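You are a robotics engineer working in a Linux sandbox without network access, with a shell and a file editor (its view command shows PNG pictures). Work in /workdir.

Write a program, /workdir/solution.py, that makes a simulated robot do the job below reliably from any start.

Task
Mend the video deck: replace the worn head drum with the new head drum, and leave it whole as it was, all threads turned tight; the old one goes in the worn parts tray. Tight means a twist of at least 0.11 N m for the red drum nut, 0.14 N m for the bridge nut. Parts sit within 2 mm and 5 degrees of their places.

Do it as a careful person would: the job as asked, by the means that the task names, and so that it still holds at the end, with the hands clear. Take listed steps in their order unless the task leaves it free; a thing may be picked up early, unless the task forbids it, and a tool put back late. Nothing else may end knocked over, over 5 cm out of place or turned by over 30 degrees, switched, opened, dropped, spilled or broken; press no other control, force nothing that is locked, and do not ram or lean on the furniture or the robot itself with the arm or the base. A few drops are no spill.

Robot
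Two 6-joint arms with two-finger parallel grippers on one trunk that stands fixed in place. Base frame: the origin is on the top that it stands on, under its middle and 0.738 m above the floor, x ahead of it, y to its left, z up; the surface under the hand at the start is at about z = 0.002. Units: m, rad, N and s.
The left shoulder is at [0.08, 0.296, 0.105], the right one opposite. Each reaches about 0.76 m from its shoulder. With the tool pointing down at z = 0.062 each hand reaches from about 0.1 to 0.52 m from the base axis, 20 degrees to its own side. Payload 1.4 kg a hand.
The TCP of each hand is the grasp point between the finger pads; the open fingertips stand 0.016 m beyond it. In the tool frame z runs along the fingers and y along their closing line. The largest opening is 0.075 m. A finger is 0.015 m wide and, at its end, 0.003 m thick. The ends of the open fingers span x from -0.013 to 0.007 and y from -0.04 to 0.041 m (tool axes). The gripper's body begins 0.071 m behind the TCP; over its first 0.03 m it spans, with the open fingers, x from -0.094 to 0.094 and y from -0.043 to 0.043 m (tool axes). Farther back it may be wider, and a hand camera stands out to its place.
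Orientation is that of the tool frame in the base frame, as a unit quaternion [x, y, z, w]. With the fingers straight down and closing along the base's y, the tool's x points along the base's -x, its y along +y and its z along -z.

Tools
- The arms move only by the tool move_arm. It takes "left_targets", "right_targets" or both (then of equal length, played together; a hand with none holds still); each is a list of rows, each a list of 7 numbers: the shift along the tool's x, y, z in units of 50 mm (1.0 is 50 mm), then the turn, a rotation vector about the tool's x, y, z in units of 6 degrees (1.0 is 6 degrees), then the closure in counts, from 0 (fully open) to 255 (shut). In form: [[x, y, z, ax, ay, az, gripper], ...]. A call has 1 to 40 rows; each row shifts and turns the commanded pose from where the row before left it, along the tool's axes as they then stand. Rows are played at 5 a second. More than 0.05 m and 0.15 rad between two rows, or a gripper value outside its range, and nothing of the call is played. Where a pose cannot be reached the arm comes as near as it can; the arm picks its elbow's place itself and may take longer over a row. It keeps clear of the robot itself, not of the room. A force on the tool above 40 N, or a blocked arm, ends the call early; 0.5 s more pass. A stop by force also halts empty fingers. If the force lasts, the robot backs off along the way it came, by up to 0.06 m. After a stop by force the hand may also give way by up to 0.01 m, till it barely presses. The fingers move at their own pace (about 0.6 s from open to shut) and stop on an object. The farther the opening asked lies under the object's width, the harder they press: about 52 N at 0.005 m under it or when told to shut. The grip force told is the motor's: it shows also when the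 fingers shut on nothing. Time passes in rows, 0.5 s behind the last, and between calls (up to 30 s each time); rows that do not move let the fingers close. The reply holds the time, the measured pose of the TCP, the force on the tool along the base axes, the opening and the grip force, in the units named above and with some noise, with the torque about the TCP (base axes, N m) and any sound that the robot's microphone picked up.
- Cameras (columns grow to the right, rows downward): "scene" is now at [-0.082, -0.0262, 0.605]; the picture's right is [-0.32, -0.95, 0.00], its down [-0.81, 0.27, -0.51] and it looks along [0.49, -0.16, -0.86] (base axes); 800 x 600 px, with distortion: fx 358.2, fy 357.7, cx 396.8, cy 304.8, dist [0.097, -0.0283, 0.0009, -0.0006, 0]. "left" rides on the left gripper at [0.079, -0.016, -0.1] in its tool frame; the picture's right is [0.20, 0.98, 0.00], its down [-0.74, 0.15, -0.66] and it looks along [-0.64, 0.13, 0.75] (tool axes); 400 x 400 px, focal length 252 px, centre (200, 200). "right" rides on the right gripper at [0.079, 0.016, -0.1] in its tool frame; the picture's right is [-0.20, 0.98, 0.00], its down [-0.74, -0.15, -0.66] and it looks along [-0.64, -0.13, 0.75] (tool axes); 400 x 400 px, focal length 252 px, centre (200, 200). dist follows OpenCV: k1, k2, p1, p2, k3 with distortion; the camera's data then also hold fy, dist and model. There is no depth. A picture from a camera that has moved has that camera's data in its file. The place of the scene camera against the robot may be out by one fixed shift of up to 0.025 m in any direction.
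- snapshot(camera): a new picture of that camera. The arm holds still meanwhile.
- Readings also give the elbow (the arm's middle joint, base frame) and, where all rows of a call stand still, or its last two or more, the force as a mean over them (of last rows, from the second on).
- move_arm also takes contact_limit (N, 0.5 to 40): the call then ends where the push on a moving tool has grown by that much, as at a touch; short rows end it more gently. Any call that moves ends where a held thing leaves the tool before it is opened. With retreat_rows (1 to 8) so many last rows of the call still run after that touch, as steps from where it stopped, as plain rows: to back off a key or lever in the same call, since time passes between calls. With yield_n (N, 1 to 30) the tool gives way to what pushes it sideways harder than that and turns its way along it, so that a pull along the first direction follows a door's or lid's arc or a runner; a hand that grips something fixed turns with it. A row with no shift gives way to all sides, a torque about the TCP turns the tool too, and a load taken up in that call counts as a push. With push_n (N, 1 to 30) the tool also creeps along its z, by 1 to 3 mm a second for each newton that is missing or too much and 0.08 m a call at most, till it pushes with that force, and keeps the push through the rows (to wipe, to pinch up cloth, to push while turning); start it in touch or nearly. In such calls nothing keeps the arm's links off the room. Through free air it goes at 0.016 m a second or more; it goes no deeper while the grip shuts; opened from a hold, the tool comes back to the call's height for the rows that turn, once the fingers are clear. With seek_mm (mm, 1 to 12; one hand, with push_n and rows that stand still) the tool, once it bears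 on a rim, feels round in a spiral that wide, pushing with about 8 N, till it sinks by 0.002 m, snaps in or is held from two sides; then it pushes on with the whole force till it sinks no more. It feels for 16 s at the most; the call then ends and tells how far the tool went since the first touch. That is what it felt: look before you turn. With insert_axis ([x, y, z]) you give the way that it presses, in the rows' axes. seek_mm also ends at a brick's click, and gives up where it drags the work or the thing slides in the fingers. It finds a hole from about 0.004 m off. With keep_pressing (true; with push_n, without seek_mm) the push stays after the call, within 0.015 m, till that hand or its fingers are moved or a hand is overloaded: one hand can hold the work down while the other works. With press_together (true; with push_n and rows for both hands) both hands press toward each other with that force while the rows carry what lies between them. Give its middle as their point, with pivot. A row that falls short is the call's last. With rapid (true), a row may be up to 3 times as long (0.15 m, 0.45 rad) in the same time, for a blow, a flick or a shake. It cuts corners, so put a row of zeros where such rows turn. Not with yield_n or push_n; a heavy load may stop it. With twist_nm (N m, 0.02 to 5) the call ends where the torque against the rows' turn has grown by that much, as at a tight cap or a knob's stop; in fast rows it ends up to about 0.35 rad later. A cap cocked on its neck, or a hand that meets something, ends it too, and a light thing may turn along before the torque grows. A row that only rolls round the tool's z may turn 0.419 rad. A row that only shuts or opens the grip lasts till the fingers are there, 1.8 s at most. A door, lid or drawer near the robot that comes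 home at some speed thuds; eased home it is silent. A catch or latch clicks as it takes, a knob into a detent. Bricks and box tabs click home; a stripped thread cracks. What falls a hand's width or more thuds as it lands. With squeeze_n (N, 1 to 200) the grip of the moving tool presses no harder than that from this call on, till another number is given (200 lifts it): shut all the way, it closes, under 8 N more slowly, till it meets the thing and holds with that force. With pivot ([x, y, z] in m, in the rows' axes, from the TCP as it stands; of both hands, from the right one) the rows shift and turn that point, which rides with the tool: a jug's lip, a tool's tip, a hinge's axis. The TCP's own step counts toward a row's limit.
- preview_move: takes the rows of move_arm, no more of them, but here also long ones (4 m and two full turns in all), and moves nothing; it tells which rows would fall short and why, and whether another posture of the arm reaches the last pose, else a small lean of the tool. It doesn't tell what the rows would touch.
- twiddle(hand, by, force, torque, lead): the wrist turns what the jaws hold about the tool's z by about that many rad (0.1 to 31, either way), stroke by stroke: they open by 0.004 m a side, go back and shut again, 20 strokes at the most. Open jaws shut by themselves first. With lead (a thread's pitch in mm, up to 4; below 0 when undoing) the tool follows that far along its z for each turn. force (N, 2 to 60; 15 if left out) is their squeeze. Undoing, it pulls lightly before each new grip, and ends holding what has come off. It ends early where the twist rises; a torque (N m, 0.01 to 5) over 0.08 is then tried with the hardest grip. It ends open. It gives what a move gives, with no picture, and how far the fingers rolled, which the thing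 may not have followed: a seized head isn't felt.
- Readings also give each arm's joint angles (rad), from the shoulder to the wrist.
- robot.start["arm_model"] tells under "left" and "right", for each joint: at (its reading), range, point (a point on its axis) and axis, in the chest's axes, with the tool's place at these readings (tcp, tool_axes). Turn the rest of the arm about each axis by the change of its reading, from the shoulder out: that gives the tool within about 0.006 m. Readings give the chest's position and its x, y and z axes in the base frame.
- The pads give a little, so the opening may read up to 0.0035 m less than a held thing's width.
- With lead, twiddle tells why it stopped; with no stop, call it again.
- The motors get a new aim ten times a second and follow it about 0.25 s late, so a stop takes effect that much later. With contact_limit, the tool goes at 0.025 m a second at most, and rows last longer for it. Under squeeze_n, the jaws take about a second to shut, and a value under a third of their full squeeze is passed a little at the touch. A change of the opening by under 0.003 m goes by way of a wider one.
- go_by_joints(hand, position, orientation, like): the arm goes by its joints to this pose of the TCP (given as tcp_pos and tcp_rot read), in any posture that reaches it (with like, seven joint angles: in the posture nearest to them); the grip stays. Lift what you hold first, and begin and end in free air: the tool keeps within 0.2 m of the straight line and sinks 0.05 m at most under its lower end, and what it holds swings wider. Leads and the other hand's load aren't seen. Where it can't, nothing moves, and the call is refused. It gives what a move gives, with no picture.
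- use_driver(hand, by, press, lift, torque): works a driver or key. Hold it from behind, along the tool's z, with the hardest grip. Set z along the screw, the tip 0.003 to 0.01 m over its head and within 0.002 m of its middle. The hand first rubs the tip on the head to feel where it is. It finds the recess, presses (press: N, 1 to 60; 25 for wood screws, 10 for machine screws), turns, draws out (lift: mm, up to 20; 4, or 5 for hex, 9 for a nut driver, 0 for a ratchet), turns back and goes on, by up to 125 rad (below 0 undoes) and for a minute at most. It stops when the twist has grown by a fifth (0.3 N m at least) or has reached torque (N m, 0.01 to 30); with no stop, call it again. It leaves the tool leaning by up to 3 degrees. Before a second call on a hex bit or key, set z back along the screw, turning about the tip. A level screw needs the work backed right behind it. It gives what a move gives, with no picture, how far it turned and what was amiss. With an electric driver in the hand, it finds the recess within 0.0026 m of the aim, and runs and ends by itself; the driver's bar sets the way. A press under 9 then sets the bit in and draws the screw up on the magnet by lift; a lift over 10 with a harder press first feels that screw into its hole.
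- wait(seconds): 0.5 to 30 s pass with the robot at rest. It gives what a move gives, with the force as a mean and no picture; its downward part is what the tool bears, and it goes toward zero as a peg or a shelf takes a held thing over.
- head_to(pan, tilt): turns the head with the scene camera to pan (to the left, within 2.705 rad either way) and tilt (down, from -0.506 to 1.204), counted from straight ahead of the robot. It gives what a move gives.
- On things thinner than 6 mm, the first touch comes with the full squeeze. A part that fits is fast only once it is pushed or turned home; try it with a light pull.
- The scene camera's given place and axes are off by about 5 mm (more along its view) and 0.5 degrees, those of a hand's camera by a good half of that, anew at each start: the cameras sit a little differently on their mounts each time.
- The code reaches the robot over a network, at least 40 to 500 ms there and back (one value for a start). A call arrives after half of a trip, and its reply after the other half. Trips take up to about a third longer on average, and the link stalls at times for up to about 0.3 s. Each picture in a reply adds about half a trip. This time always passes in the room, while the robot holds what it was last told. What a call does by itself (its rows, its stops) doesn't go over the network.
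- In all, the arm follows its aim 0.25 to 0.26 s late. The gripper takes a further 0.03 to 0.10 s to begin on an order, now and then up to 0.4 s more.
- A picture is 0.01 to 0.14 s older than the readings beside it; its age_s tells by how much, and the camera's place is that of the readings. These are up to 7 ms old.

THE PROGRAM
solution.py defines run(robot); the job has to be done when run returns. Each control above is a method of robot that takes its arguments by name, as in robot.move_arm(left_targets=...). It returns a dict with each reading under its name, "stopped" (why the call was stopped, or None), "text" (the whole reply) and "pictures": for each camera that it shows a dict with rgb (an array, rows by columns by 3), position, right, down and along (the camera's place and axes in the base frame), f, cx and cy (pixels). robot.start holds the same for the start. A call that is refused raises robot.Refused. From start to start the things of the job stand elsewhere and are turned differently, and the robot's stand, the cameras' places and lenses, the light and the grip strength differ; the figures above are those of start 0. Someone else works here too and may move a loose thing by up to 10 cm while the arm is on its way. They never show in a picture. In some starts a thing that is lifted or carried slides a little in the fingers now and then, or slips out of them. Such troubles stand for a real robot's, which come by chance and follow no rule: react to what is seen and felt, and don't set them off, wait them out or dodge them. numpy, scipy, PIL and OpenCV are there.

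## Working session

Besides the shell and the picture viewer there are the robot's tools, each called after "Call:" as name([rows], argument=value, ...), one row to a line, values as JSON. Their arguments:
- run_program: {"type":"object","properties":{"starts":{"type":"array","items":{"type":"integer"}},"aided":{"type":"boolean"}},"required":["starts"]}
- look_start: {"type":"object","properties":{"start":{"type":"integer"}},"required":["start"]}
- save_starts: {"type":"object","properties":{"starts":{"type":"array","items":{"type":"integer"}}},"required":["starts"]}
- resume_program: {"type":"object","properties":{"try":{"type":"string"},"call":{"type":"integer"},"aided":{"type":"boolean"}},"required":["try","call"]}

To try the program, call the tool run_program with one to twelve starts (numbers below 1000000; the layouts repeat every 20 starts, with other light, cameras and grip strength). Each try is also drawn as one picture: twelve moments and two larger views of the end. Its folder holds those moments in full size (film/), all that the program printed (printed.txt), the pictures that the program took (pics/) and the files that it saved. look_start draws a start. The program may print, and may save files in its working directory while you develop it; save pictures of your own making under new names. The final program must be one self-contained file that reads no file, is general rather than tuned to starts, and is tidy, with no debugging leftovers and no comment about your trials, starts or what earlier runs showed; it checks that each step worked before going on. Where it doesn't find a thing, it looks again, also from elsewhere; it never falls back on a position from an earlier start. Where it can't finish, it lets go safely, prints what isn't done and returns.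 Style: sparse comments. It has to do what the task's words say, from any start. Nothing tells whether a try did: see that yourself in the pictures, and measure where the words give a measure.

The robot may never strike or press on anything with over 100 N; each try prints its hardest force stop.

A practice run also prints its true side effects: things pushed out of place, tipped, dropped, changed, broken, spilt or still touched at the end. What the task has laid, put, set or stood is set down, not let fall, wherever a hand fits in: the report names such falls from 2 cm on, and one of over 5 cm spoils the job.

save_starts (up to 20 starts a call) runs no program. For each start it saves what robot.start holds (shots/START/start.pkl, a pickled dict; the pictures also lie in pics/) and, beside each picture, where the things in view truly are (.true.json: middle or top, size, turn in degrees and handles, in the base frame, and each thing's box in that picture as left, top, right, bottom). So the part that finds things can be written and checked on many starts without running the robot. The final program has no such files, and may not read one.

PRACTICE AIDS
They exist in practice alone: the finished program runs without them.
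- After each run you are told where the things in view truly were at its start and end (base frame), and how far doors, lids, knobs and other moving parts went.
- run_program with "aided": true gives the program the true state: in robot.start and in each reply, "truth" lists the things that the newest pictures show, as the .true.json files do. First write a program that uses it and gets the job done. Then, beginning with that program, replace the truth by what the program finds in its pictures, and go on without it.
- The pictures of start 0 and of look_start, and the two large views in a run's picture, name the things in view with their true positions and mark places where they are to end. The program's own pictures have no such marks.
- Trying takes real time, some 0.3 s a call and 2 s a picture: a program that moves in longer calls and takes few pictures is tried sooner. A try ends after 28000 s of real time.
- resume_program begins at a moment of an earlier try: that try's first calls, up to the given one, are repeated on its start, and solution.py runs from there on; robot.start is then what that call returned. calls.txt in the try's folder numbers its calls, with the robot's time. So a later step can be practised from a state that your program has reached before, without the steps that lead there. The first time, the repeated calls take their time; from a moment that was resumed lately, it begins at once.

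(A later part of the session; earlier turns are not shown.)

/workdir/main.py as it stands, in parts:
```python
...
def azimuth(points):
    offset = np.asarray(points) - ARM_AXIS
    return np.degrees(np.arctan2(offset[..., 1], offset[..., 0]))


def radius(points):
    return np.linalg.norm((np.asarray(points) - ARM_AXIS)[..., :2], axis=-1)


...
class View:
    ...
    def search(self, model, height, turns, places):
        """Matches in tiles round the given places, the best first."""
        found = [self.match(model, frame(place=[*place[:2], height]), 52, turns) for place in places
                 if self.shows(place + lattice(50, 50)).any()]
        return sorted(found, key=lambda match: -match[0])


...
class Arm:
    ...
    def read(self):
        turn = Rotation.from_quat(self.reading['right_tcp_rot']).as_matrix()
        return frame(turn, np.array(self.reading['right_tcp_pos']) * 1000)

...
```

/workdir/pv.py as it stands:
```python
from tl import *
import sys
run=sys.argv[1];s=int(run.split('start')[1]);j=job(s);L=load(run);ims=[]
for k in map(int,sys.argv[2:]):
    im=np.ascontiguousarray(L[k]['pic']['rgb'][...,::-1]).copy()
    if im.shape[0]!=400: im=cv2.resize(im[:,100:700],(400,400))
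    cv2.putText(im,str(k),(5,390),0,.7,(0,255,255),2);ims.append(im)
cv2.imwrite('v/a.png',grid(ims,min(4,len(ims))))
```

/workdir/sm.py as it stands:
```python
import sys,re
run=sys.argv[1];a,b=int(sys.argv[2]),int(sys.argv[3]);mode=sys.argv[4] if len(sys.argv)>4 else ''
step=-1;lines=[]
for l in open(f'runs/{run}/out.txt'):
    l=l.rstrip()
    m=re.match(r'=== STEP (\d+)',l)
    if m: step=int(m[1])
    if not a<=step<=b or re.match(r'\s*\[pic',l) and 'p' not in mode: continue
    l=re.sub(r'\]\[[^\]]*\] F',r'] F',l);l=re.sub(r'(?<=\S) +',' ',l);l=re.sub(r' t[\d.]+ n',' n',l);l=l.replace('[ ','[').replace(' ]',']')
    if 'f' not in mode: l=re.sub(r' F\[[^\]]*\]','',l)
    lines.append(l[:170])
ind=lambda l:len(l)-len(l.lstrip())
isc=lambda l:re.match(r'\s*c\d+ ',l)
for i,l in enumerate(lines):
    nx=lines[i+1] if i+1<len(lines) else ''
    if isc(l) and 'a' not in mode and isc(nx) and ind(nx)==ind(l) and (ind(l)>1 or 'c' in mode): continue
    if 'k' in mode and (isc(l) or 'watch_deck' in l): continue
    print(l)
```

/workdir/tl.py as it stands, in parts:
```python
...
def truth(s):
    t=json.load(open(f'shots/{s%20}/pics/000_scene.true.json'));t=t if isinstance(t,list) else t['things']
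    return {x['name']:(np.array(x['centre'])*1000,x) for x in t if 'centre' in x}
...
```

```bash
cd /workdir && for d in runs/023_*; do echo "## $d"; grep -E "HUNT|DROP" $d/out.txt | sed 's/^ *//' | cut -c1-200; done | head -230
```

```text
## runs/023_start41
DROP first bridge nut row 17 of 28
DROP second bridge nut row 2 of 28
HUNT second bridge nut True pics 25-32 [ 435.6 -310.    36.3] t94 seated False TRUE [ 261. -375.    7.] t0 [ 449. -307.   37.] t90
HUNT second bridge nut True pics 33-40 [ 435.5 -310.5   37.4] t95 seated False TRUE [ 261. -375.    7.] t0 [ 449. -307.   37.] t90
DROP bridge row 10 of 34
DROP drum nut row 16 of 29
DROP rotor row 5 of 20
HUNT rotor True pics 70-77 [ 360.1 -264.6   35.4] t8 seated False TRUE [ 374. -264.   35.] t10
DROP worn head drum row 8 of 20
DROP new head drum row 9 of 22
HUNT new head drum True pics 99-106 [ 352.3 -373.2   27.4] t50 seated False TRUE [ 525. -332.   32.] t47
## runs/023_start42
DROP first bridge nut row 9 of 18
DROP second bridge nut row 2 of 20
HUNT second bridge nut True pics 25-32 [ 386.1 -344.9   36.1] t9 seated False TRUE [ 332. -346.    9.] t0 [ 399. -334.   33.] t4
DROP bridge row 6 of 21
HUNT bridge True pics 44-51 [ 380.2 -360.6   42.6] t17 seated False TRUE [ 393. -349.   40.] t17
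DROP drum nut row 23 of 39
HUNT drum nut True pics 61-68 [ 319.  -356.1   11.4] t15 seated False TRUE [ 289. -492.   12.] t90
DROP rotor row 4 of 15
HUNT rotor True pics 80-87 [ 405.1 -294.9   46.9] t89 seated False TRUE [ 416. -284.   47.] t90
HUNT rotor True pics 89-96 [ 412.9 -295.2   46.4] t92 seated False TRUE [ 424. -284.   47.] t90
DROP worn head drum row 6 of 15
HUNT worn head drum True pics 104-115 [ 451.8 -338.7   45.2] t25 seated False TRUE [ 466. -325.   50.] t27
DROP new head drum row 8 of 18
HUNT new head drum True pics 127-134 [ 369.  -412.7   28.5] t43 seated False TRUE [ 382. -404.   32.] t44
## runs/023_start43
DROP first bridge nut row 22 of 28
DROP second bridge nut row 3 of 13
DROP bridge row 3 of 15
HUNT bridge True pics 32-39 [ 408.3 -274.9   53.9] t18 seated False TRUE [ 413. -278.   51.] t19
HUNT bridge True pics 40-47 [ 408.4 -275.1   53.9] t19 seated False TRUE [ 413. -278.   51.] t19
DROP drum nut row 2 of 14
HUNT drum nut True pics 51-58 [ 310.9 -348.6    7.7] t21 seated False TRUE [ 487. -239.   38.] t90
DROP rotor row 2 of 17
DROP worn head drum row 5 of 17
HUNT worn head drum True pics 121-132 [ 390.5 -304.7   43.3] t15 seated False TRUE [ 395. -306.   49.] t15
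DROP new head drum row 12 of 15
HUNT new head drum True pics 168-179 [ 391.4 -299.7   41.6] t20 seated False TRUE [ 504. -257.   57.] t90
HUNT new head drum True pics 184-191 [ 392.7 -312.1   44.3] t17 seated False TRUE [ 504. -257.   57.] t90
## runs/023_start44
DROP first bridge nut row 2 of 14
HUNT first bridge nut True pics 18-25 [ 397.2 -197.   113.4] t5 seated False TRUE [ 397. -202.  110.] t0 [ 479. -289.  110.] t0
DROP second bridge nut row 2 of 38
HUNT second bridge nut True pics 35-42 [ 496.1 -323.    37.9] t97 seated False TRUE [ 335. -378.    9.] t0 [ 491. -330.   37.] t90
HUNT second bridge nut True pics 50-57 [ 313.4 -562.1   12.5] t88 seated False TRUE [ 335. -378.    9.] t0 [ 308. -562.   11.] t90
HUNT second bridge nut True pics 65-72 [ 304.1 -554.3   11.9] t2 seated False TRUE [ 335. -378.    9.] t0 [ 300. -556.    7.] t0
DROP bridge row 11 of 23
HUNT bridge True pics 84-91 [ 369.6 -420.3   10.6] t0 seated False TRUE [ 366. -423.    8.] t0
DROP drum nut row 8 of 39
HUNT drum nut True pics 101-108 [ 460.1 -296.9   30.2] t178 seated False TRUE [ 457. -301.   33.] t180
HUNT drum nut True pics 116-123 [ 355.9 -619.1   13.9] t91 seated False TRUE [ 353. -618.   12.] t90
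HUNT drum nut True pics 128-135 [ 355.8 -618.8   14.6] t91 seated False TRUE [ 353. -618.   12.] t90
DROP rotor row 5 of 16
HUNT rotor True pics 143-162 [ 436.  -232.8   70.1] t161 seated False TRUE [ 456. -316.   31.] t0
DROP worn head drum row 15 of 21
HUNT worn head drum True pics 167-174 [ 303.3 -528.8    7.3] t1 seated False TRUE [ 300. -529.   11.] t0
DROP new head drum row 12 of 21
HUNT new head drum True pics 186-193 [ 488.8 -372.7   23.1] t30 seated False TRUE [ 488. -379.   27.] t31
## runs/023_start45
DROP first bridge nut row 8 of 15
HUNT first bridge nut True pics 18-25 [ 363.6 -333.3   11.7] t5 seated False TRUE [ 349. -329.    9.] t0 [ 470. -275.  110.] t0
DROP second bridge nut row 4 of 28
HUNT second bridge nut True pics 37-44 [ 449.7 -316.6   35.8] t4 seated False TRUE [ 333. -355.    9.] t0 [ 435. -313.   33.] t0
HUNT second bridge nut True pics 49-56 [ 452.2 -317.6   37.5] t91 seated False TRUE [ 333. -355.    9.] t0 [ 437. -316.   37.] t90
DROP bridge row 4 of 18
HUNT bridge True pics 64-71 [ 421.3 -304.5   52.1] t4 seated False TRUE [ 407. -301.   50.] t4
DROP drum nut row 4 of 15
HUNT drum nut True pics 82-89 [ 460.8 -271.    31.3] t176 seated False TRUE [ 445. -267.   33.] t180
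HUNT drum nut True pics 94-101 [ 459.5 -271.3   32.9] t139 seated False TRUE [ 444. -268.   33.] t180
DROP rotor row 6 of 15
DROP worn head drum row 6 of 15
HUNT worn head drum True pics 160-167 [ 486.9 -353.5   32. ] t62 seated False TRUE [ 475. -353.   34.] t63
DROP new head drum row 9 of 22
HUNT new head drum True pics 178-185 [ 545.  -315.2   27.2] t40 seated False TRUE [ 532. -313.   30.] t41
HUNT new head drum True pics 190-197 [ 461.7 -471.9    8.9] t1 seated False TRUE [ 448. -466.   13.] t0
## runs/023_start47
DROP first bridge nut row 10 of 18
DROP second bridge nut row 2 of 28
HUNT second bridge nut True pics 24-31 [ 413.4 -304.    36.7] t44 seated False TRUE [ 334. -366.    9.] t0 [ 414. -307.   36.] t46
HUNT second bridge nut True pics 36-43 [ 417.1 -305.7   37. ] t48 seated False TRUE [ 334. -366.    9.] t0 [ 418. -308.   36.] t46
DROP bridge row 11 of 36
HUNT bridge True pics 51-58 [ 411.5 -341.7   34.5] t3 seated False TRUE [ 413. -343.   32.] t3
HUNT bridge True pics 62-69 [ 411.9 -341.9   34.7] t3 seated False TRUE [ 413. -343.   32.] t3
DROP drum nut row 11 of 18
DROP rotor row 4 of 22
HUNT rotor True pics 78-85 [ 433.2 -291.6   42.3] t143 seated False TRUE [ 434. -294.   43.] t142
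DROP worn head drum row 16 of 32
HUNT worn head drum True pics 95-118 [ 300.7 -383.6   18.3] t167 seated False TRUE [ 302. -382.   14.] t167
DROP new head drum row 15 of 21
HUNT new head drum True pics 128-135 [ 497.1 -312.6   45.1] t162 seated False TRUE [ 499. -314.   41.] t163
## runs/023_start48
DROP first bridge nut row 2 of 38
HUNT first bridge nut True pics 18-25 [ 395.1 -161.    32.4] t174 seated False TRUE [ 399. -167.   33.] t180 [ 465. -294.  110.] t0
HUNT first bridge nut True pics 30-37 [ 396.1 -158.1   32.9] t176 seated False TRUE [ 401. -165.   33.] t180 [ 465. -294.  110.] t0
DROP second bridge nut row 3 of 22
HUNT second bridge nut True pics 45-52 [ 425.4 -303.3   30.2] t179 seated False TRUE [ 401. -165.   33.] t180 [ 429. -308.   33.] t180
HUNT second bridge nut True pics 60-67 [ 365.  -545.2   13.2] t91 seated False TRUE [ 401. -165.   33.] t180 [ 369. -547.   11.] t90
HUNT second bridge nut True pics 72-79 [ 365.  -545.8   11.8] t91 seated False TRUE [ 401. -165.   33.] t180 [ 369. -547.   11.] t90
DROP bridge row 11 of 36
HUNT bridge True pics 87-98 [ 414.  -295.7   41.1] t167 seated False TRUE [ 416. -302.   46.] t127
DROP drum nut row 18 of 39
HUNT drum nut True pics 138-145 [ 301.4 -453.     7.5] t173 seated False TRUE [ 305. -456.    7.] t180
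DROP rotor row 12 of 27
HUNT rotor True pics 153-160 [ 315.5 -377.1    5.8] t1 seated False TRUE [ 319. -380.    5.] t0
DROP worn head drum row 21 of 32
DROP new head drum row 14 of 20
HUNT new head drum True pics 177-220 [ 323.7 -413.8   10.6] t10 seated False TRUE [ 490. -290.   58.] t76
## runs/023_start50
DROP first bridge nut row 9 of 30
DROP second bridge nut row 16 of 28
DROP bridge row 17 of 30
DROP drum nut row 22 of 29
DROP rotor row 3 of 18
DROP worn head drum row 6 of 18
DROP new head drum row 10 of 22
HUNT new head drum True pics 62-69 [ 452.8 -322.2   22.6] t28 seated False TRUE [ 448. -321.   27.] t29
## runs/023_start51
DROP first bridge nut row 32 of 38
DROP second bridge nut row 10 of 24
HUNT second bridge nut True pics 25-32 [ 427.9 -277.9   30.6] t177 seated False TRUE [ 383. -376.    9.] t0 [ 436. -278.   33.] t180
HUNT second bridge nut True pics 40-47 [ 304.7 -566.    11.8] t90 seated False TRUE [ 383. -376.    9.] t0 [ 315. -562.   11.] t90
HUNT second bridge nut True pics 52-59 [ 304.5 -565.9   11.6] t93 seated False TRUE [ 383. -376.    9.] t0 [ 315. -562.   11.] t90
DROP bridge row 7 of 15
HUNT bridge True pics 63-70 [ 365.4 -339.6    6.4] t177 seated False TRUE [ 374. -338.    8.] t180
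HUNT bridge True pics 78-85 [ 221.4 -588.9    6.3] t178 seated False TRUE [ 231. -585.    6.] t180
DROP drum nut row 8 of 39
HUNT drum nut True pics 100-107 [ 385.9 -212.6   34.3] t0 seated False TRUE [ 394. -213.   33.] t0
DROP rotor row 5 of 19
HUNT rotor True pics 119-138 [ 429.4 -218.    41.4] t149 seated False TRUE [ 438. -219.   42.] t147
HUNT rotor True pics 143-150 [ 429.  -220.2   30.6] t177 seated False TRUE [ 437. -221.   31.] t180
DROP worn head drum row 2 of 17
HUNT worn head drum True pics 158-165 [ 410.7 -168.3   50.1] t0 seated True TRUE [ 419. -170.   55.] t0
## runs/023_start53
DROP first bridge nut row 5 of 17
DROP second bridge nut row 20 of 28
DROP bridge row 17 of 30
DROP drum nut row 6 of 16
DROP rotor row 11 of 17
DROP worn head drum row 5 of 17
DROP new head drum row 5 of 14
HUNT new head drum True pics 62-69 [ 419.8 -447.8    8.8] t1 seated False TRUE [ 422. -446.   13.] t0
## runs/023_start55
DROP first bridge nut row 23 of 33
HUNT first bridge nut True pics 19-26 [ 370.8 -336.8   13.3] t53 seated False TRUE [ 356. -338.    9.] t0 [ 482. -267.  110.] t0
DROP second bridge nut row 6 of 19
HUNT second bridge nut True pics 38-45 [ 397.3 -425.8    8. ] t176 seated False TRUE [ 379. -374.    9.] t0 [ 381. -426.    9.] t180 [ 322. -371.    9.] t0 [ 293. -371.    8.] t11
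HUNT second bridge nut True pics 50-57 [ 397.4 -425.6    7.5] t178 seated False TRUE [ 293. -371.    8.] t11 [ 381. -426.    9.] t180
DROP bridge row 9 of 17
HUNT bridge True pics 65-72 [ 361.4 -434.1   12. ] t24 seated False TRUE [ 345. -434.    9.] t24
DROP drum nut row 11 of 39
HUNT drum nut True pics 84-91 [ 466.1 -268.    36.9] t85 seated False TRUE [ 452. -273.   38.] t90
HUNT drum nut True pics 96-103 [ 465.2 -267.4   37.2] t91 seated False TRUE [ 451. -272.   38.] t90
DROP rotor row 10 of 23
HUNT rotor True pics 111-118 [ 469.6 -429.7    7.2] t179 seated False TRUE [ 454. -430.    7.] t180
HUNT rotor True pics 126-133 [ 324.5 -605.3   23.5] t91 seated False TRUE [ 309. -604.   21.] t90
DROP worn head drum row 18 of 26
HUNT worn head drum True pics 141-148 [ 428.  -387.8   21.7] t157 seated False TRUE [ 413. -387.   18.] t157
HUNT worn head drum True pics 156-163 [ 320.3 -593.3   33.5] t90 seated False TRUE [ 308. -596.   31.] t90
HUNT worn head drum True pics 169-176 [ 312.3 -592.6    9.3] t1 seated False TRUE [ 297. -591.   11.] t0
DROP new head drum row 13 of 19
HUNT new head drum True pics 187-194 [ 486.1 -300.7   51.8] t135 seated False TRUE [ 473. -306.   49.] t134
HUNT new head drum True pics 200-207 [ 315.5 -596.9   32.6] t88 seated False TRUE [ 301. -599.   31.] t90
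HUNT new head drum True pics 214-221 [ 313.3 -596.8    9.3] t1 seated False TRUE [ 298. -595.   11.] t0
## runs/023_start56
DROP first bridge nut row 9 of 17
DROP second bridge nut row 7 of 13
DROP bridge row 15 of 33
DROP drum nut row 6 of 15
DROP rotor row 7 of 19
DROP worn head drum row 7 of 20
DROP new head drum row 14 of 17
HUNT new head drum True pics 63-70 [ 344.4 -309.3   38.2] t34 seated False TRUE [ 399. -249.   53.] t35
```

```bash
cd /workdir && python3 sm.py 023_start45 21 21 p | cut -c1-175 | tail -75
```

```text
 c213 n1 deck[75. -25. 148.2] h-19.1 l15.7 lag[1.9 0.2 1.3] Mz-0.07 w74.8
 locate second bridge nut
  hunt second bridge nut
   c214 n1 deck[74.8 -24.9 147.9] h-19.1 l15.7 lag[1.9 0.4 1.] Mz-0.01 w74.8
   survey 165 70
    c215 n16 deck[16.2 8.3 164.8] h-82.6 l8.1 lag[2.1 -1.6 -0.] Mz0.02 w74.8
    [pic 49 call 216]
    c217 n18 deck[16.9 -95. 164.5] h-3.1 l6.0 lag[1.1 0.7 -0.2] Mz-0.02 w74.8
    [pic 50 call 218]
    c219 n7 deck[81.8 -18.4 166.5] h-3.1 l13.9 lag[-3.4 0. 1.8] Mz0.03 w74.8
    [pic 51 call 220]
    c221 n18 deck[119.5 -78.6 163.3] h77.3 l8.0 lag[1.4 1.1 -1.4] Mz0.0 w74.8
    [pic 52 call 222]
   tumbled second bridge nut span 52 [452.5 -317.9 35.5] t85 s0.84 m100 | [452.5 -317.8 35.8] t93 s0.80 m98 | [452.3 -318.5 36.5] t98 s0.63 m50 | [452. -319.1 36.2] t80 s
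   survey 91.8 25
    c223 n33 deck[55.8 -12.1 151.4] h-82.6 l5.9 lag[1.4 -1.1 -0.2] Mz-0.01 w74.8
    [pic 53 call 224]
    c225 n18 deck[47.6 -60. 114.6] h-3.3 l0.7 lag[-0.1 -0.6 2.9] Mz-0.02 w74.8
    [pic 54 call 226]
    c227 n6 deck[84.9 -14.8 152.5] h-3.1 l12.1 lag[-1.4 -0.4 0.8] Mz0.03 w74.8
    [pic 55 call 228]
    c229 n18 deck[92.1 -45.9 111.6] h77.0 l0.6 lag[-1.5 -1.1 0.] Mz0.01 w74.8
    [pic 56 call 230]
   tumbled second bridge nut span 16 [452.2 -317.6 37.5] t91 s0.78 m98 | [451.9 -318.1 38.] t98 s0.68 m74 | [452.1 -318.6 37.1] t101 s0.67 m68 | [452.5 -317.4 37.4] t87 s
  HUNT second bridge nut True pics 49-56 [452.2 -317.6 37.5] t91 seated False TRUE [333. -355. 9.] t0 [437. -316. 37.] t90
 pick second bridge nut
  choose_grasp 84 [448.4 -320.9 45.5] [-160.7 7.8 -103.]
  c232 n9 deck[78.2 -26.7 73.6] h74.0 l21.2 lag[0.5 -3.2 4.3] Mz0.0 w37.4
  [pic 57 call 233]
  sight second bridge nut True [0.56, 0.38, 0.26, 0.51, 0.56, 0.33, 0.27, 0.5, 0.86] guess [449.7 -326.3 37.6] -> [449.8 -325.7 37.9] [-90.6 15. -16.2]
  c234 n6 deck[78. -26.7 50.8] h73.7 l21.3 lag[0.3 -3.6 13.2] Mz0.17 w37.1
  correct miss [-0.2 3.8 -13.2 0.5] trim [-0.2 3.4 -10. 0.5]
  c235 n3 deck[79.5 -27.3 48.5] h73.1 l22.1 lag[0.8 -8.6 20.6] Mz0.23 w37.1
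  correct miss [-0.6 5.4 -10.9 1.1] trim [-0.7 8.3 -10. 1.5]
  c236 n2 deck[79.9 -27.3 48.6] h73.0 l22.6 lag[1.5 -13.7 20.5] Mz0.13 w37.4
  correct miss [-0.8 5.7 -11. 1.2] trim [-1.4 10. -10. 2.6]
  c237 n1 deck[80.1 -27.3 48.6] h73.6 l22.6 lag[2.4 -15.5 20.4] Mz0.13 w37.4
  correct miss [-1. 5.9 -11. 0.5] trim [-2.2 10. -10. 3.]
  c238 n1 deck[81.2 -27. 48.3] h74.0 l23.2 lag[4.1 -16.3 19.9] Mz0.01 w37.4
  correct miss [-1.8 6.6 -10.7 0.2] trim [-3.9 10. -10. 3.2]
  c239 n1 deck[81.5 -26.9 48.1] h74.3 l23.5 lag[6. -16.3 19.7] Mz0.03 w37.4
  [pic 58 call 240]
  sight second bridge nut True [0.8] guess [449.8 -325.7 37.9] -> [449.9 -324.1 37.4] [-90.6 15. -16.1]
  c241 n1 deck[81.5 -26.8 48.] h74.3 l23.5 lag[6.1 -17.8 20.2] Mz0.11 w37.4
  correct miss [-2.1 8.2 -11. -0.] trim [-5.8 10. -10. 3.2]
  c242 n1 deck[81.6 -26.7 48.] h74.1 l23.9 lag[8. -17.8 20.1] Mz0.0 w37.4
  correct miss [-2.2 8.2 -11. 0.1] trim [-7.8 10. -10. 3.3]
  c243 n1 deck[81.6 -26.5 47.9] h74.2 l24.1 lag[10.2 -17.7 19.9] Mz-0.01 w37.4
  correct miss [-2.3 8.1 -10.9 0.1] trim [-9.9 10. -10. 3.4]
  c244 n1 deck[81.8 -26.3 47.7] h74.3 l24.5 lag[12.6 -17.7 19.6] Mz-0.05 w37.4
  correct miss [-2.7 8.1 -10.7 -0.] trim [-10. 10. -10. 3.4]
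  c245 n1 deck[81.8 -26.3 47.7] h74.3 l24.5 lag[12.6 -17.7 19.6] Mz-0.05 w37.4
  correct miss [-2.7 8.1 -10.7 -0.] trim [-10. 10. -10. 3.4]
  c246 n1 deck[81.7 -26.2 47.7] h74.3 l24.5 lag[12.6 -17.6 19.6] Mz-0.05 w37.4
  [pic 59 call 247]
  sight second bridge nut True [0.86] guess [449.9 -324.1 37.4] -> [450. -323.5 36.6] [-90.6 15. -16.]
  c248 n1 deck[81.7 -26.2 47.6] h74.3 l24.6 lag[12.4 -18.3 20.3] Mz0.06 w37.4
  correct miss [-2.5 8.7 -11.5 0.] trim [-10. 10. -10. 3.4]
  c249 n1 deck[81.7 -26.2 47.6] h74.3 l24.6 lag[12.4 -18.3 20.3] Mz-0.01 w37.4
  correct miss [-2.5 8.7 -11.5 0.] trim [-10. 10. -10. 3.4]
  c250 n1 deck[81.6 -26.3 47.6] h74.3 l24.6 lag[12.3 -18.3 20.3] Mz0.03 w37.4
  correct miss [-2.4 8.7 -11.5 0.] trim [-10. 10. -10. 3.5]
  c251 n1 deck[81.6 -26.3 47.6] h74.3 l24.6 lag[12.3 -18.3 20.3] Mz0.01 w37.4
  correct miss [-2.4 8.7 -11.5 0.] trim [-10. 10. -10. 3.5]
  c252 n1 deck[81.8 -26.4 47.9] h74.3 l24.6 lag[12.4 -18.5 20.5] Mz0.01 w37.4
  correct miss [-2.5 8.9 -11.7 0.] trim [-10. 10. -10. 3.5]
  c253 n1 deck[81.8 -26.4 47.9] h74.3 l24.6 lag[12.3 -18.5 20.5] Mz0.02 w37.4
  [pic 60 call 254]
  sight second bridge nut True [0.81] guess [450. -323.5 36.6] -> [450.6 -323.1 36.1] [-90.7 15. -16.]
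  c255 n1 deck[87.1 -19. 51.] h74.9 l26.9 lag[21.5 -18.3 23.] Mz-0.07 w6.8
  !! MISHAP the fingers missed the second bridge nut call 255
recover
 c257 n1 deck[82.6 -22.9 48.8] h75.4 l25.4 lag[15.7 -17.1 21.2] Mz0.1 w21.1
 c258 n4 deck[60.8 -27.9 58.5] h77.5 l20.3 lag[-1.6 -3.3 -2.7] Mz0.0 w20.7
 c259 n6 deck[72. -24.7 145.5] h74.5 l20.6 lag[-2.1 0.1 -1.1] Mz0.04 w20.7
```

```bash
cd /workdir && export OMP_NUM_THREADS=1 && python3 pv.py 023_start45 45 46 47 48 53 54 57 58 && python3 sm.py 023_start45 21 21 p | cut -c1-175 | grep -A40 "HUNT" | head -50
```

```text
  HUNT second bridge nut True pics 37-44 [449.7 -316.6 35.8] t4 seated False TRUE [333. -355. 9.] t0 [435. -313. 33.] t0
 pick second bridge nut
  choose_grasp 0 [444.9 -314.4 43.7] [-175.9 15.1 162.1]
  c185 n23 deck[74.1 -30.7 70.1] h-19.1 l15.5 lag[-2.7 -3.3 2.6] Mz-0.06 w36.4
  [pic 45 call 186]
  sight second bridge nut True [0.54, 0.54, 0.54, 0.47, 0.57, 0.52, 0.45, 0.47, 0.98] guess [449.5 -317.2 26.7] -> [449.9 -318. 26.7] [-2. -3.1 -74.8]
  c187 n6 deck[78.6 -29.9 49.9] h-19.9 l16.7 lag[0.4 -5.4 14.1] Mz-0.05 w36.4
  correct miss [-0.2 5.7 -14.4 0.9] trim [-0.2 5.2 -10. 0.8]
  c188 n3 deck[78.3 -29.5 49.1] h-20.3 l16.9 lag[0.7 -10.1 23.3] Mz-0.18 w36.0
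  correct miss [-0.4 5.2 -13.6 1.4] trim [-0.6 9.9 -10. 2.1]
  c189 n2 deck[78.2 -28.9 48.8] h-20.3 l17.5 lag[1.4 -14.2 22.8] Mz-0.31 w36.0
  correct miss [-0.8 4.7 -13.3 1.4] trim [-1.2 10. -10. 3.3]
  c190 n1 deck[78.9 -28.9 48.8] h-19.3 l17.7 lag[2.6 -14.8 22.6] Mz-0.34 w36.0
  correct miss [-1.2 5.3 -13.3 0.4] trim [-2.3 10. -10. 3.7]
  c191 n1 deck[79.4 -28.8 48.8] h-19.3 l18.3 lag[4. -15.2 22.5] Mz-0.41 w36.0
  correct miss [-1.6 5.7 -13.3 0.3] trim [-3.7 10. -10. 4.]
  c192 n1 deck[79.4 -28.6 48.6] h-19.2 l18.6 lag[5.6 -15.1 22.2] Mz-0.35 w36.0
  [pic 46 call 193]
  sight second bridge nut False [0.56] guess [449.9 -318. 26.7] ->
  c194 n1 deck[79.5 -28.6 48.5] h-19.2 l18.6 lag[5.6 -15.2 22.1] Mz-0.26 w36.0
  correct miss [-1.8 5.7 -13. 0.2] trim [-5.3 10. -10. 4.2]
  c195 n1 deck[79.7 -28.4 48.3] h-18.9 l18.9 lag[7.4 -15.1 21.8] Mz-0.3 w36.0
  correct miss [-2. 5.6 -12.8 0.] trim [-7.2 10. -10. 4.2]
  c196 n1 deck[81.4 -28.6 45.1] h-18.2 l19.5 lag[10. -16.6 18.4] Mz-0.18 w36.0
  correct miss [-2.9 7.1 -9.6 -0.7] trim [-9.8 10. -10. 3.6]
  c197 n1 deck[81.3 -28.6 45.] h-18.4 l19.8 lag[12.6 -16.6 18.2] Mz-0.15 w36.0
  correct miss [-2.9 7.1 -9.5 -0.5] trim [-10. 10. -10. 3.1]
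  c198 n1 deck[81.6 -28.5 44.8] h-18.7 l20.2 lag[13.1 -16.7 17.9] Mz-0.11 w36.0
  correct miss [-3.2 7.2 -9.3 -0.2] trim [-10. 10. -10. 2.9]
  c199 n1 deck[81.6 -28.2 44.6] h-18.7 l20.2 lag[13.2 -16.7 17.7] Mz-0.13 w36.0
  [pic 47 call 200]
  sight second bridge nut False [0.31] guess [449.9 -318. 26.7] ->
  c201 n1 deck[81.6 -28.2 44.6] h-18.7 l20.2 lag[13.2 -16.7 17.7] Mz-0.1 w36.0
  correct miss [-3.4 7.1 -9.1 -0.2] trim [-10. 10. -10. 2.8]
  c202 n1 deck[81.6 -28.2 44.6] h-18.7 l20.3 lag[13.2 -16.7 17.7] Mz-0.1 w36.0
  correct miss [-3.4 7.1 -9.2 -0.2] trim [-10. 10. -10. 2.6]
  c203 n1 deck[81.4 -28.2 44.7] h-19.1 l20.4 lag[13.2 -16.5 17.6] Mz-0.06 w36.0
  correct miss [-3.3 6.9 -9.2 0.2] trim [-10. 10. -10. 2.8]
  c204 n1 deck[81.5 -28.3 44.6] h-19.1 l20.3 lag[13.1 -16.6 17.7] Mz-0.09 w36.0
  correct miss [-3.2 7. -9.1 0.2] trim [-10. 10. -10. 3.]
  c205 n1 deck[81.5 -28.3 44.7] h-19.1 l20.4 lag[13.1 -16.6 17.7] Mz-0.11 w36.0
--
  HUNT second bridge nut True pics 49-56 [452.2 -317.6 37.5] t91 seated False TRUE [333. -355. 9.] t0 [437. -316. 37.] t90
 pick second bridge nut
  choose_grasp 84 [448.4 -320.9 45.5] [-160.7 7.8 -103.]
  c232 n9 deck[78.2 -26.7 73.6] h74.0 l21.2 lag[0.5 -3.2 4.3] Mz0.0 w37.4
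  [pic 57 call 233]
  sight second bridge nut True [0.56, 0.38, 0.26, 0.51, 0.56, 0.33, 0.27, 0.5, 0.86] guess [449.7 -326.3 37.6] -> [449.8 -325.7 37.9] [-90.6 15. -16.2]
  c234 n6 deck[78. -26.7 50.8] h73.7 l21.3 lag[0.3 -3.6 13.2] Mz0.17 w37.1
  correct miss [-0.2 3.8 -13.2 0.5] trim [-0.2 3.4 -10. 0.5]
```

View /workdir/v/a.png

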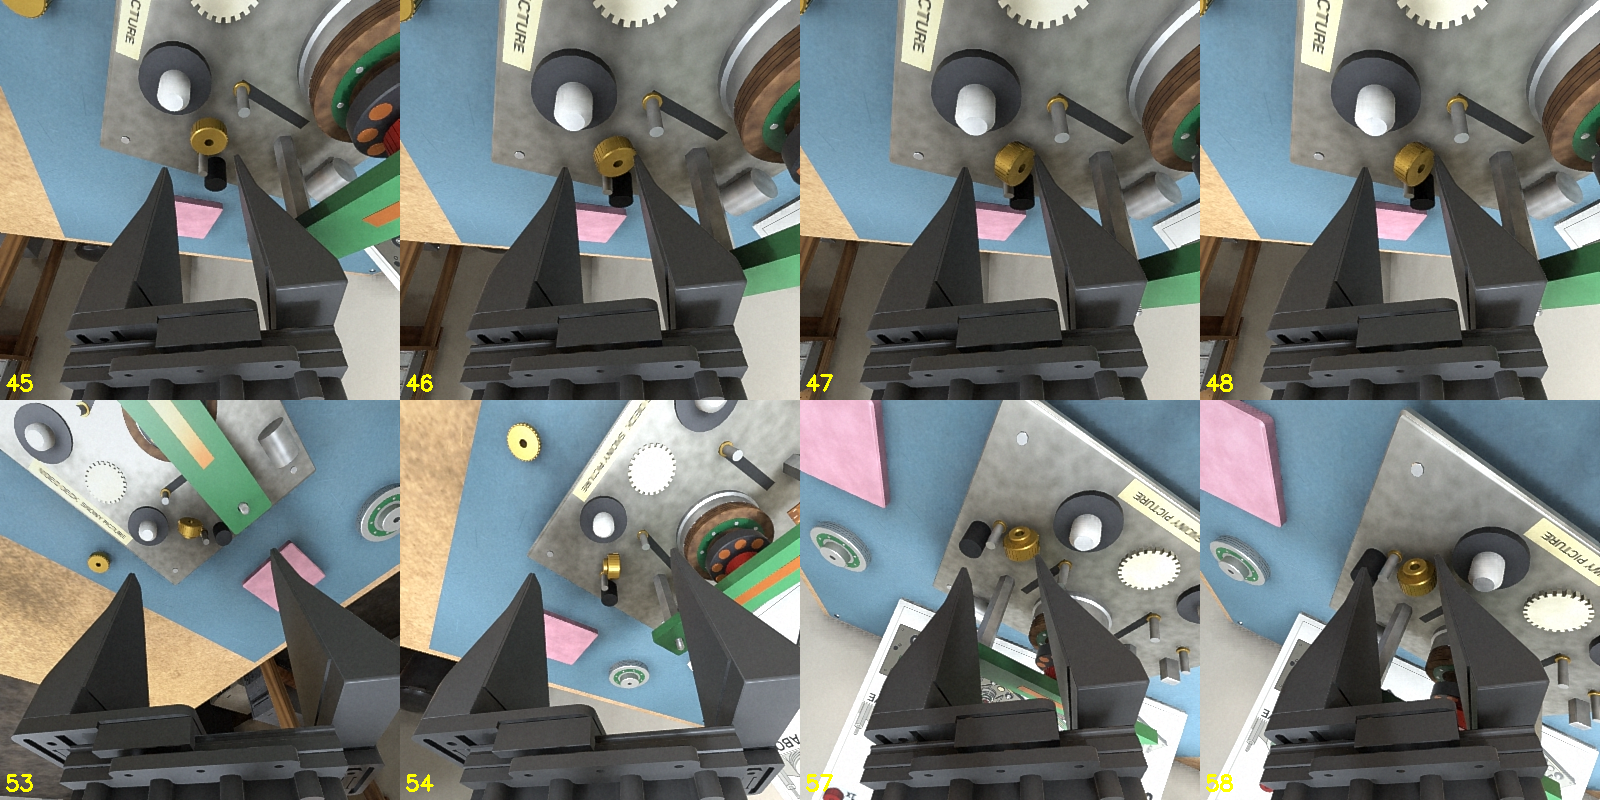

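```bash
cd /workdir && for d in runs/01[4-9]_* runs/02[0-2]_*; do [ -f $d/out.txt ] || continue; awk -v d=$d '/=== STEP/{s=$0} /MISHAP/{print d, "|", substr(s,1,45), "|", $0}' $d/out.txt | sed 's/  */ /g' | cut -c1-210; done | grep -v "not in sight" | head -60; ls runs | sed 's/_start.*//' | sort | uniq -c | tail -12
```

```text
runs/017_start0 | === STEP 9 fit the drum nut call 331 t 713.9 | !! MISHAP the arm stopped: stopped in row 1 (right hand): the held thing left the tool; the commanded pose is now the measured one call 417
runs/017_start0 | === STEP 9 fit the drum nut call 331 t 713.9 | !! MISHAP the arm stopped: stopped in row 11 (right hand): the held thing left the tool; the commanded pose is now the measured one call 430
runs/017_start0 | === STEP 9 fit the drum nut call 331 t 713.9 | !! MISHAP the arm stopped: stopped in row 11 (right hand): the held thing left the tool; the commanded pose is now the measured one call 444
runs/017_start1 | === STEP 7 fit the new head drum call 256 t 7 | !! MISHAP the new head drum has been moved call 262
runs/017_start1 | === STEP 7 fit the new head drum call 256 t 7 | !! MISHAP the new head drum has been moved call 272
runs/017_start1 | === STEP 7 fit the new head drum call 256 t 7 | !! MISHAP the new head drum has been moved call 282
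runs/017_start3 | === STEP 8 fit the rotor call 320 t 749.7 rea | !! MISHAP the rotor has been moved call 326
runs/017_start3 | === STEP 11 fit the second bridge nut call 47 | !! MISHAP the arm stopped: stopped in row 17 (right hand): the held thing left the tool; the commanded pose is now the measured one call 559
runs/018_start1 | === STEP 8 fit the rotor call 351 t 848.6 rea | !! MISHAP the rotor does not go on call 392
runs/018_start5 | === STEP 7 fit the new head drum call 238 t 6 | !! MISHAP the fingers missed the new head drum call 265
runs/018_start5 | === STEP 9 fit the drum nut call 419 t 853.2 | !! MISHAP the drum nut lies askew in the fingers call 544
runs/018_start5 | === STEP 12 fit the first bridge nut call 794 | !! MISHAP the deck is not where it was call 816
runs/018_start5 | === STEP 12 fit the first bridge nut call 794 | !! MISHAP the deck is not where it was call 840
runs/018_start5 | === STEP 12 fit the first bridge nut call 794 | !! MISHAP the deck is not where it was call 864
runs/018_start5 | === STEP 12 fit the first bridge nut call 794 | !! MISHAP the deck is not where it was call 884
runs/018_start6 | === STEP 8 fit the rotor call 304 t 758.4 rea | !! MISHAP the arm stopped: stopped in row 8 (right hand): the held thing left the tool; the commanded pose is now the measured one call 318
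runs/019_start8 | === STEP 6 put the worn head drum in the tray | !! MISHAP the worn head drum is stuck call 224
runs/020_start14 | === STEP 5 take off the rotor call 183 t 522. | !! MISHAP the arm stopped: stopped in row 7 (right hand): the held thing left the tool; the commanded pose is now the measured one call 197
runs/021_start15 | === STEP 0 find the deck, the tray and the ne | !! MISHAP the worn head drum is not on its seat call 178
runs/021_start16 | === STEP 0 find the deck, the tray and the ne | !! MISHAP the worn head drum is not on its seat call 177
runs/021_start17 | === STEP 0 find the deck, the tray and the ne | !! MISHAP the worn head drum is not on its seat call 180
runs/021_start19 | === STEP 0 find the deck, the tray and the ne | !! MISHAP the arm stopped: stopped in row 26 (right hand): the held thing left the tool; the commanded pose is now the measured one call 77
runs/021_start2 | === STEP 0 find the deck, the tray and the ne | !! MISHAP the worn head drum is not on its seat call 171
runs/022_start45 | === STEP 8 fit the rotor call 317 t 671.8 rea | !! MISHAP the arm stopped: stopped in row 15 (right hand): the held thing left the tool; the commanded pose is now the measured one call 331
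runs/022_start46 | === STEP 11 fit the second bridge nut call 44 | !! MISHAP the fingers missed the second bridge nut call 515
runs/022_start56 | === STEP 2 take off the second bridge nut cal | !! MISHAP the second bridge nut slipped out call 106
runs/022_start56 | === STEP 6 put the worn head drum in the tray | !! MISHAP the arm stopped: stopped in row 18 (right hand): the held thing left the tool; the commanded pose is now the measured one call 242
      1 012
      2 013
      1 014
      1 015
      4 016
      4 017
      4 018
      4 019
      6 020
     12 021
     12 022
     12 023
```

```bash
cd /workdir && cat > g0.py <<'EOF'
import re,glob,numpy as np
for d in sorted(glob.glob('runs/01[7-9]_*')+glob.glob('runs/02[0-2]_*')):
    try: L=open(d+'/out.txt').read().split('\n')
    except: continue
    last=None;name=None
    for l in L:
        m=re.search(r'(carry|check_grip) (.*?)\[[^\]]*\] \[([^\]]*)\] \[([^\]]*)\]',l)
        if m:
            p=np.array(m[3].split(),float);a=np.array(m[4].split(),float)
            if m[1]=='carry': name=m[2];first=p
            elif last is not None and np.linalg.norm(p-last[0])>1.8: print(d[5:],name,'step',(p-last[0]).round(1),'ang',((a-last[1]+180)%360-180).round(0))
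            last=(p,a)
        if 'MISHAP' in l and ('left the tool' in l or 'slipped' in l): print(d[5:],name,'*** OUT',l.strip()[-130:-60] if 'left' in l else l.strip())
EOF
python3 g0.py
```

```text
017_start0 drum nut  *** OUT  the arm stopped: stopped in row 1 (right hand): the held thing left t
017_start0 drum nut  *** OUT the arm stopped: stopped in row 11 (right hand): the held thing left t
017_start0 drum nut  *** OUT the arm stopped: stopped in row 11 (right hand): the held thing left t
017_start1 second bridge nut  step [ 1.8  0.2 -1. ] ang [-9. -5.  1.]
017_start1 drum nut  step [-0.2 -0.1 -4.6] ang [-0.  0.  0.]
017_start3 second bridge nut  step [-4.7 -0.7  1.1] ang [0. 0. 0.]
017_start3 second bridge nut  *** OUT the arm stopped: stopped in row 17 (right hand): the held thing left t
018_start1 worn head drum  step [1.5 0.  1.7] ang [-0. -1.  0.]
018_start4 drum nut  step [-3.3 -0.5 -0.5] ang [0. 0. 0.]
018_start4 bridge  step [0.3 0.3 3.5] ang [ 1. -2.  0.]
018_start5 second bridge nut  step [-1.7 -0.3  2.3] ang [0. 0. 0.]
018_start5 new head drum  step [-2.   0.1  0.5] ang [ 0. -0.  0.]
018_start5 drum nut  step [-1.4 -0.2  2.5] ang [-0.  0.  0.]
018_start5 drum nut  step [ 4.4  0.4 -4.1] ang [-9. -4.  0.]
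018_start5 drum nut  step [-2.1 -0.1  1.2] ang [0. 0. 0.]
018_start5 drum nut  step [ 1.4  0.2 -1.7] ang [0. 0. 0.]
018_start5 drum nut  step [-1.  -0.1  3.1] ang [-0.  0.  0.]
018_start5 drum nut  step [ 4.1  0.3 -3.2] ang [-9. -4.  1.]
018_start5 drum nut  step [ 2.9  0.1 -1.8] ang [-9. -4.  1.]
018_start5 drum nut  step [-3.6 -0.3  3. ] ang [ 9.  4. -1.]
018_start5 drum nut  step [ 3.2  0.1 -2.6] ang [-9. -4.  1.]
018_start5 drum nut  step [-1.3 -0.2  1.4] ang [-0.  0.  0.]
018_start5 drum nut  step [-2.4 -0.1  1.8] ang [ 9.  4. -1.]
018_start5 drum nut  step [ 2.8  0.1 -2.2] ang [-9. -4.  1.]
018_start5 first bridge nut  step [ 3.2  0.1 -1.5] ang [-10.  -3.   1.]
018_start5 first bridge nut  step [-2.5  0.1  0.9] ang [10.  3. -1.]
018_start5 first bridge nut  step [-4.3 -0.6  3.6] ang [10.  3. -1.]
018_start5 first bridge nut  step [ 4.3  0.5 -3.4] ang [-10.  -3.   1.]
018_start5 first bridge nut  step [-2.2  0.1  0.7] ang [10.  3. -1.]
018_start5 first bridge nut  step [-4.3 -0.4  3.4] ang [10.  3. -1.]
018_start5 first bridge nut  step [ 4.4  0.4 -3.3] ang [-10.  -3.   1.]
018_start5 first bridge nut  step [-2.4 -0.1  3.4] ang [10.  3. -1.]
018_start5 first bridge nut  step [ 4.7  0.8 -1.9] ang [-10.  -3.   1.]
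018_start5 first bridge nut  step [-5.8 -0.9  4.9] ang [10.  3. -1.]
018_start5 first bridge nut  step [ 4.6  0.3 -3.2] ang [-10.  -3.   1.]
018_start5 first bridge nut  step [ 1.5  0.2 -1.8] ang [0. 0. 0.]
018_start6 second bridge nut  step [0.1 0.  2.1] ang [-0.  0.  0.]
018_start6 bridge  step [0.2 0.1 2.1] ang [ 1. -1. -0.]
018_start6 worn head drum  step [1.  0.  1.6] ang [0. 1. 0.]
018_start6 rotor  *** OUT  the arm stopped: stopped in row 8 (right hand): the held thing left t
019_start8 second bridge nut  step [ 5.7  1.1 -0.1] ang [0. 0. 0.]
019_start9 rotor  step [0.  0.2 2.9] ang [ 1.  0. -0.]
020_start11 bridge  step [ 0.2 -0.3  2.6] ang [-1. -1.  0.]
020_start11 bridge  step [0.2 0.1 2.8] ang [ 0. -1.  0.]
020_start11 first bridge nut  step [0.  0.  7.5] ang [0. 0. 0.]
020_start14 second bridge nut  step [0.4 0.  1.9] ang [0. 0. 0.]
020_start14 rotor  *** OUT  the arm stopped: stopped in row 7 (right hand): the held thing left t
020_start15 rotor  step [-1.  -0.2  2. ] ang [ 0. -2. -0.]
020_start15 new head drum  step [-1.9  0.1  0.7] ang [ 0. -1.  0.]
020_start15 second bridge nut  step [0.7 0.  2.2] ang [0. 0. 0.]
020_start19 second bridge nut  step [-4.  -0.5  0.4] ang [0. 0. 0.]
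020_start19 bridge  step [0.4 0.  4. ] ang [ 0. -1.  0.]
020_start19 bridge  step [0.7 0.3 2.7] ang [ 0. -2.  0.]
021_start19 first bridge nut  *** OUT  the arm stopped: stopped in row 26 (right hand): the held thing left 
022_start42 second bridge nut  step [0.  0.1 2.1] ang [0. 0. 0.]
022_start44 worn head drum  step [1.1 0.  2. ] ang [0. 0. 0.]
022_start45 rotor  *** OUT the arm stopped: stopped in row 15 (right hand): the held thing left t
022_start49 drum nut  step [-2.2 -0.3 -1.5] ang [0. 0. 0.]
022_start49 new head drum  step [-3.9 -0.6  0.1] ang [-1.  1.  0.]
022_start49 new head drum  step [-1.9  0.6  1.6] ang [ 1. -0.  0.]
022_start49 rotor  step [ 0.7 -0.1  3.6] ang [-1. -0. -0.]
022_start54 drum nut  step [-3.6 -0.6 -1.5] ang [0. 0. 0.]
022_start54 rotor  step [-1.1 -0.2  1.6] ang [-0.  1.  0.]
022_start56 second bridge nut  *** OUT !! MISHAP the second bridge nut slipped out call 106
022_start56 bridge  step [0.2 0.1 2.3] ang [-0. -1.  0.]
022_start56 worn head drum  *** OUT the arm stopped: stopped in row 18 (right hand): the held thing left t
```

```bash
cd /workdir && cat > g1.py <<'EOF'
from tl import *
import collections
C=collections.defaultdict(list)
for s in range(20):
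    for n,(c,x) in truth(s).items(): C[n].append((s,c,x.get('size')))
for n,v in C.items(): print(n,len(v),v[0][2],'az',[round(azimuth(c)) for _,c,_ in v][:20],'r',[round(radius(c)) for _,c,_ in v][:20])
EOF
python3 g1.py; python3 - <<'EOF'
import cv2,numpy as np
ims=[cv2.resize(cv2.imread(f'/workdir/shots/{s}/pics/000_scene.png'),(600,450)) for s in (1,2,3,4,5,7)]
cv2.imwrite('/workdir/v/a.png',np.vstack([np.hstack(ims[:3]),np.hstack(ims[3:])]))
EOF
```

```text
video deck 20 [0.24, 0.18, 0.108] az [23, 8, 9, 7, 7, 10, 10, 10, 9, 14, 10, 18, 14, 5, 8, 8, 16, 12, 14, 10] r [319, 351, 340, 356, 363, 357, 330, 369, 365, 317, 269, 360, 306, 288, 373, 358, 320, 351, 337, 381]
new head drum 19 [0.062, 0.062, 0.022] az [-9, -11, -29, -2, -28, -4, -13, -34, -3, -18, -2, -11, -22, -33, -7, -28, -19, -1, -26] r [467, 490, 317, 645, 495, 599, 489, 390, 546, 438, 519, 508, 458, 407, 587, 340, 488, 490, 495]
drum rotor 20 [0.042, 0.042, 0.01] az [24, 10, 10, 10, 9, 12, 12, 10, 10, 14, 14, 20, 16, 8, 10, 10, 18, 14, 16, 12] r [342, 374, 363, 373, 384, 380, 350, 393, 389, 341, 288, 382, 328, 304, 390, 375, 342, 373, 359, 403]
earth bridge 20 [0.154, 0.03, 0.012] az [24, 10, 10, 10, 9, 12, 12, 10, 10, 14, 14, 20, 16, 8, 10, 10, 18, 14, 16, 12] r [342, 374, 363, 373, 384, 380, 350, 393, 389, 341, 288, 382, 328, 304, 390, 375, 342, 373, 359, 403]
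bridge nut 20 [0.022, 0.022, 0.014] az [14, 1, 2, 4, 2, 3, 5, 1, 1, 4, 6, 12, 7, 1, 5, 4, 10, 6, 8, 4] r [365, 401, 391, 421, 419, 412, 391, 408, 405, 357, 334, 414, 364, 354, 439, 423, 376, 408, 393, 434]
worn head drum 20 [0.062, 0.062, 0.022] az [24, 10, 10, 10, 9, 12, 12, 10, 10, 14, 14, 20, 16, 8, 10, 10, 18, 14, 16, 12] r [342, 374, 363, 373, 384, 380, 350, 393, 389, 341, 288, 382, 328, 304, 390, 375, 342, 373, 359, 403]
drum pad 20 [0.078, 0.078, 0.01] az [-8, -10, -13, -2, -13, -13, -6, -13, -13, -6, -10, -2, -8, -10, -13, -13, -10, -15, 2, -8] r [440, 536, 505, 581, 505, 505, 513, 505, 515, 508, 462, 486, 473, 463, 505, 505, 463, 470, 508, 533]
video deck leaflet 20 [0.42, 0.193, 0.265] az [24, 35, 16, 27, 14, 28, 36, 25, 29, 21, 24, 26, 34, 29, 28, 20, 17, 34, 33, 26] r [599, 609, 604, 627, 631, 568, 551, 587, 590, 583, 598, 581, 524, 521, 566, 584, 583, 567, 574, 602]
worn parts tray 20 [0.13, 0.13, 0.03] az [73, 55, 54, 52, 53, 57, 57, 51, 50, 62, 60, 68, 66, 67, 45, 55, 66, 52, 61, 48] r [227, 361, 338, 268, 383, 254, 286, 288, 308, 275, 263, 247, 299, 190, 247, 218, 255, 357, 284, 304]
red drum nut 17 [0.024, 0.024, 0.014] az [10, 10, 10, 9, 12, 12, 10, 10, 14, 14, 20, 16, 10, 18, 14, 16, 12] r [374, 363, 373, 384, 380, 350, 393, 389, 341, 288, 382, 328, 374, 342, 373, 359, 403]
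```

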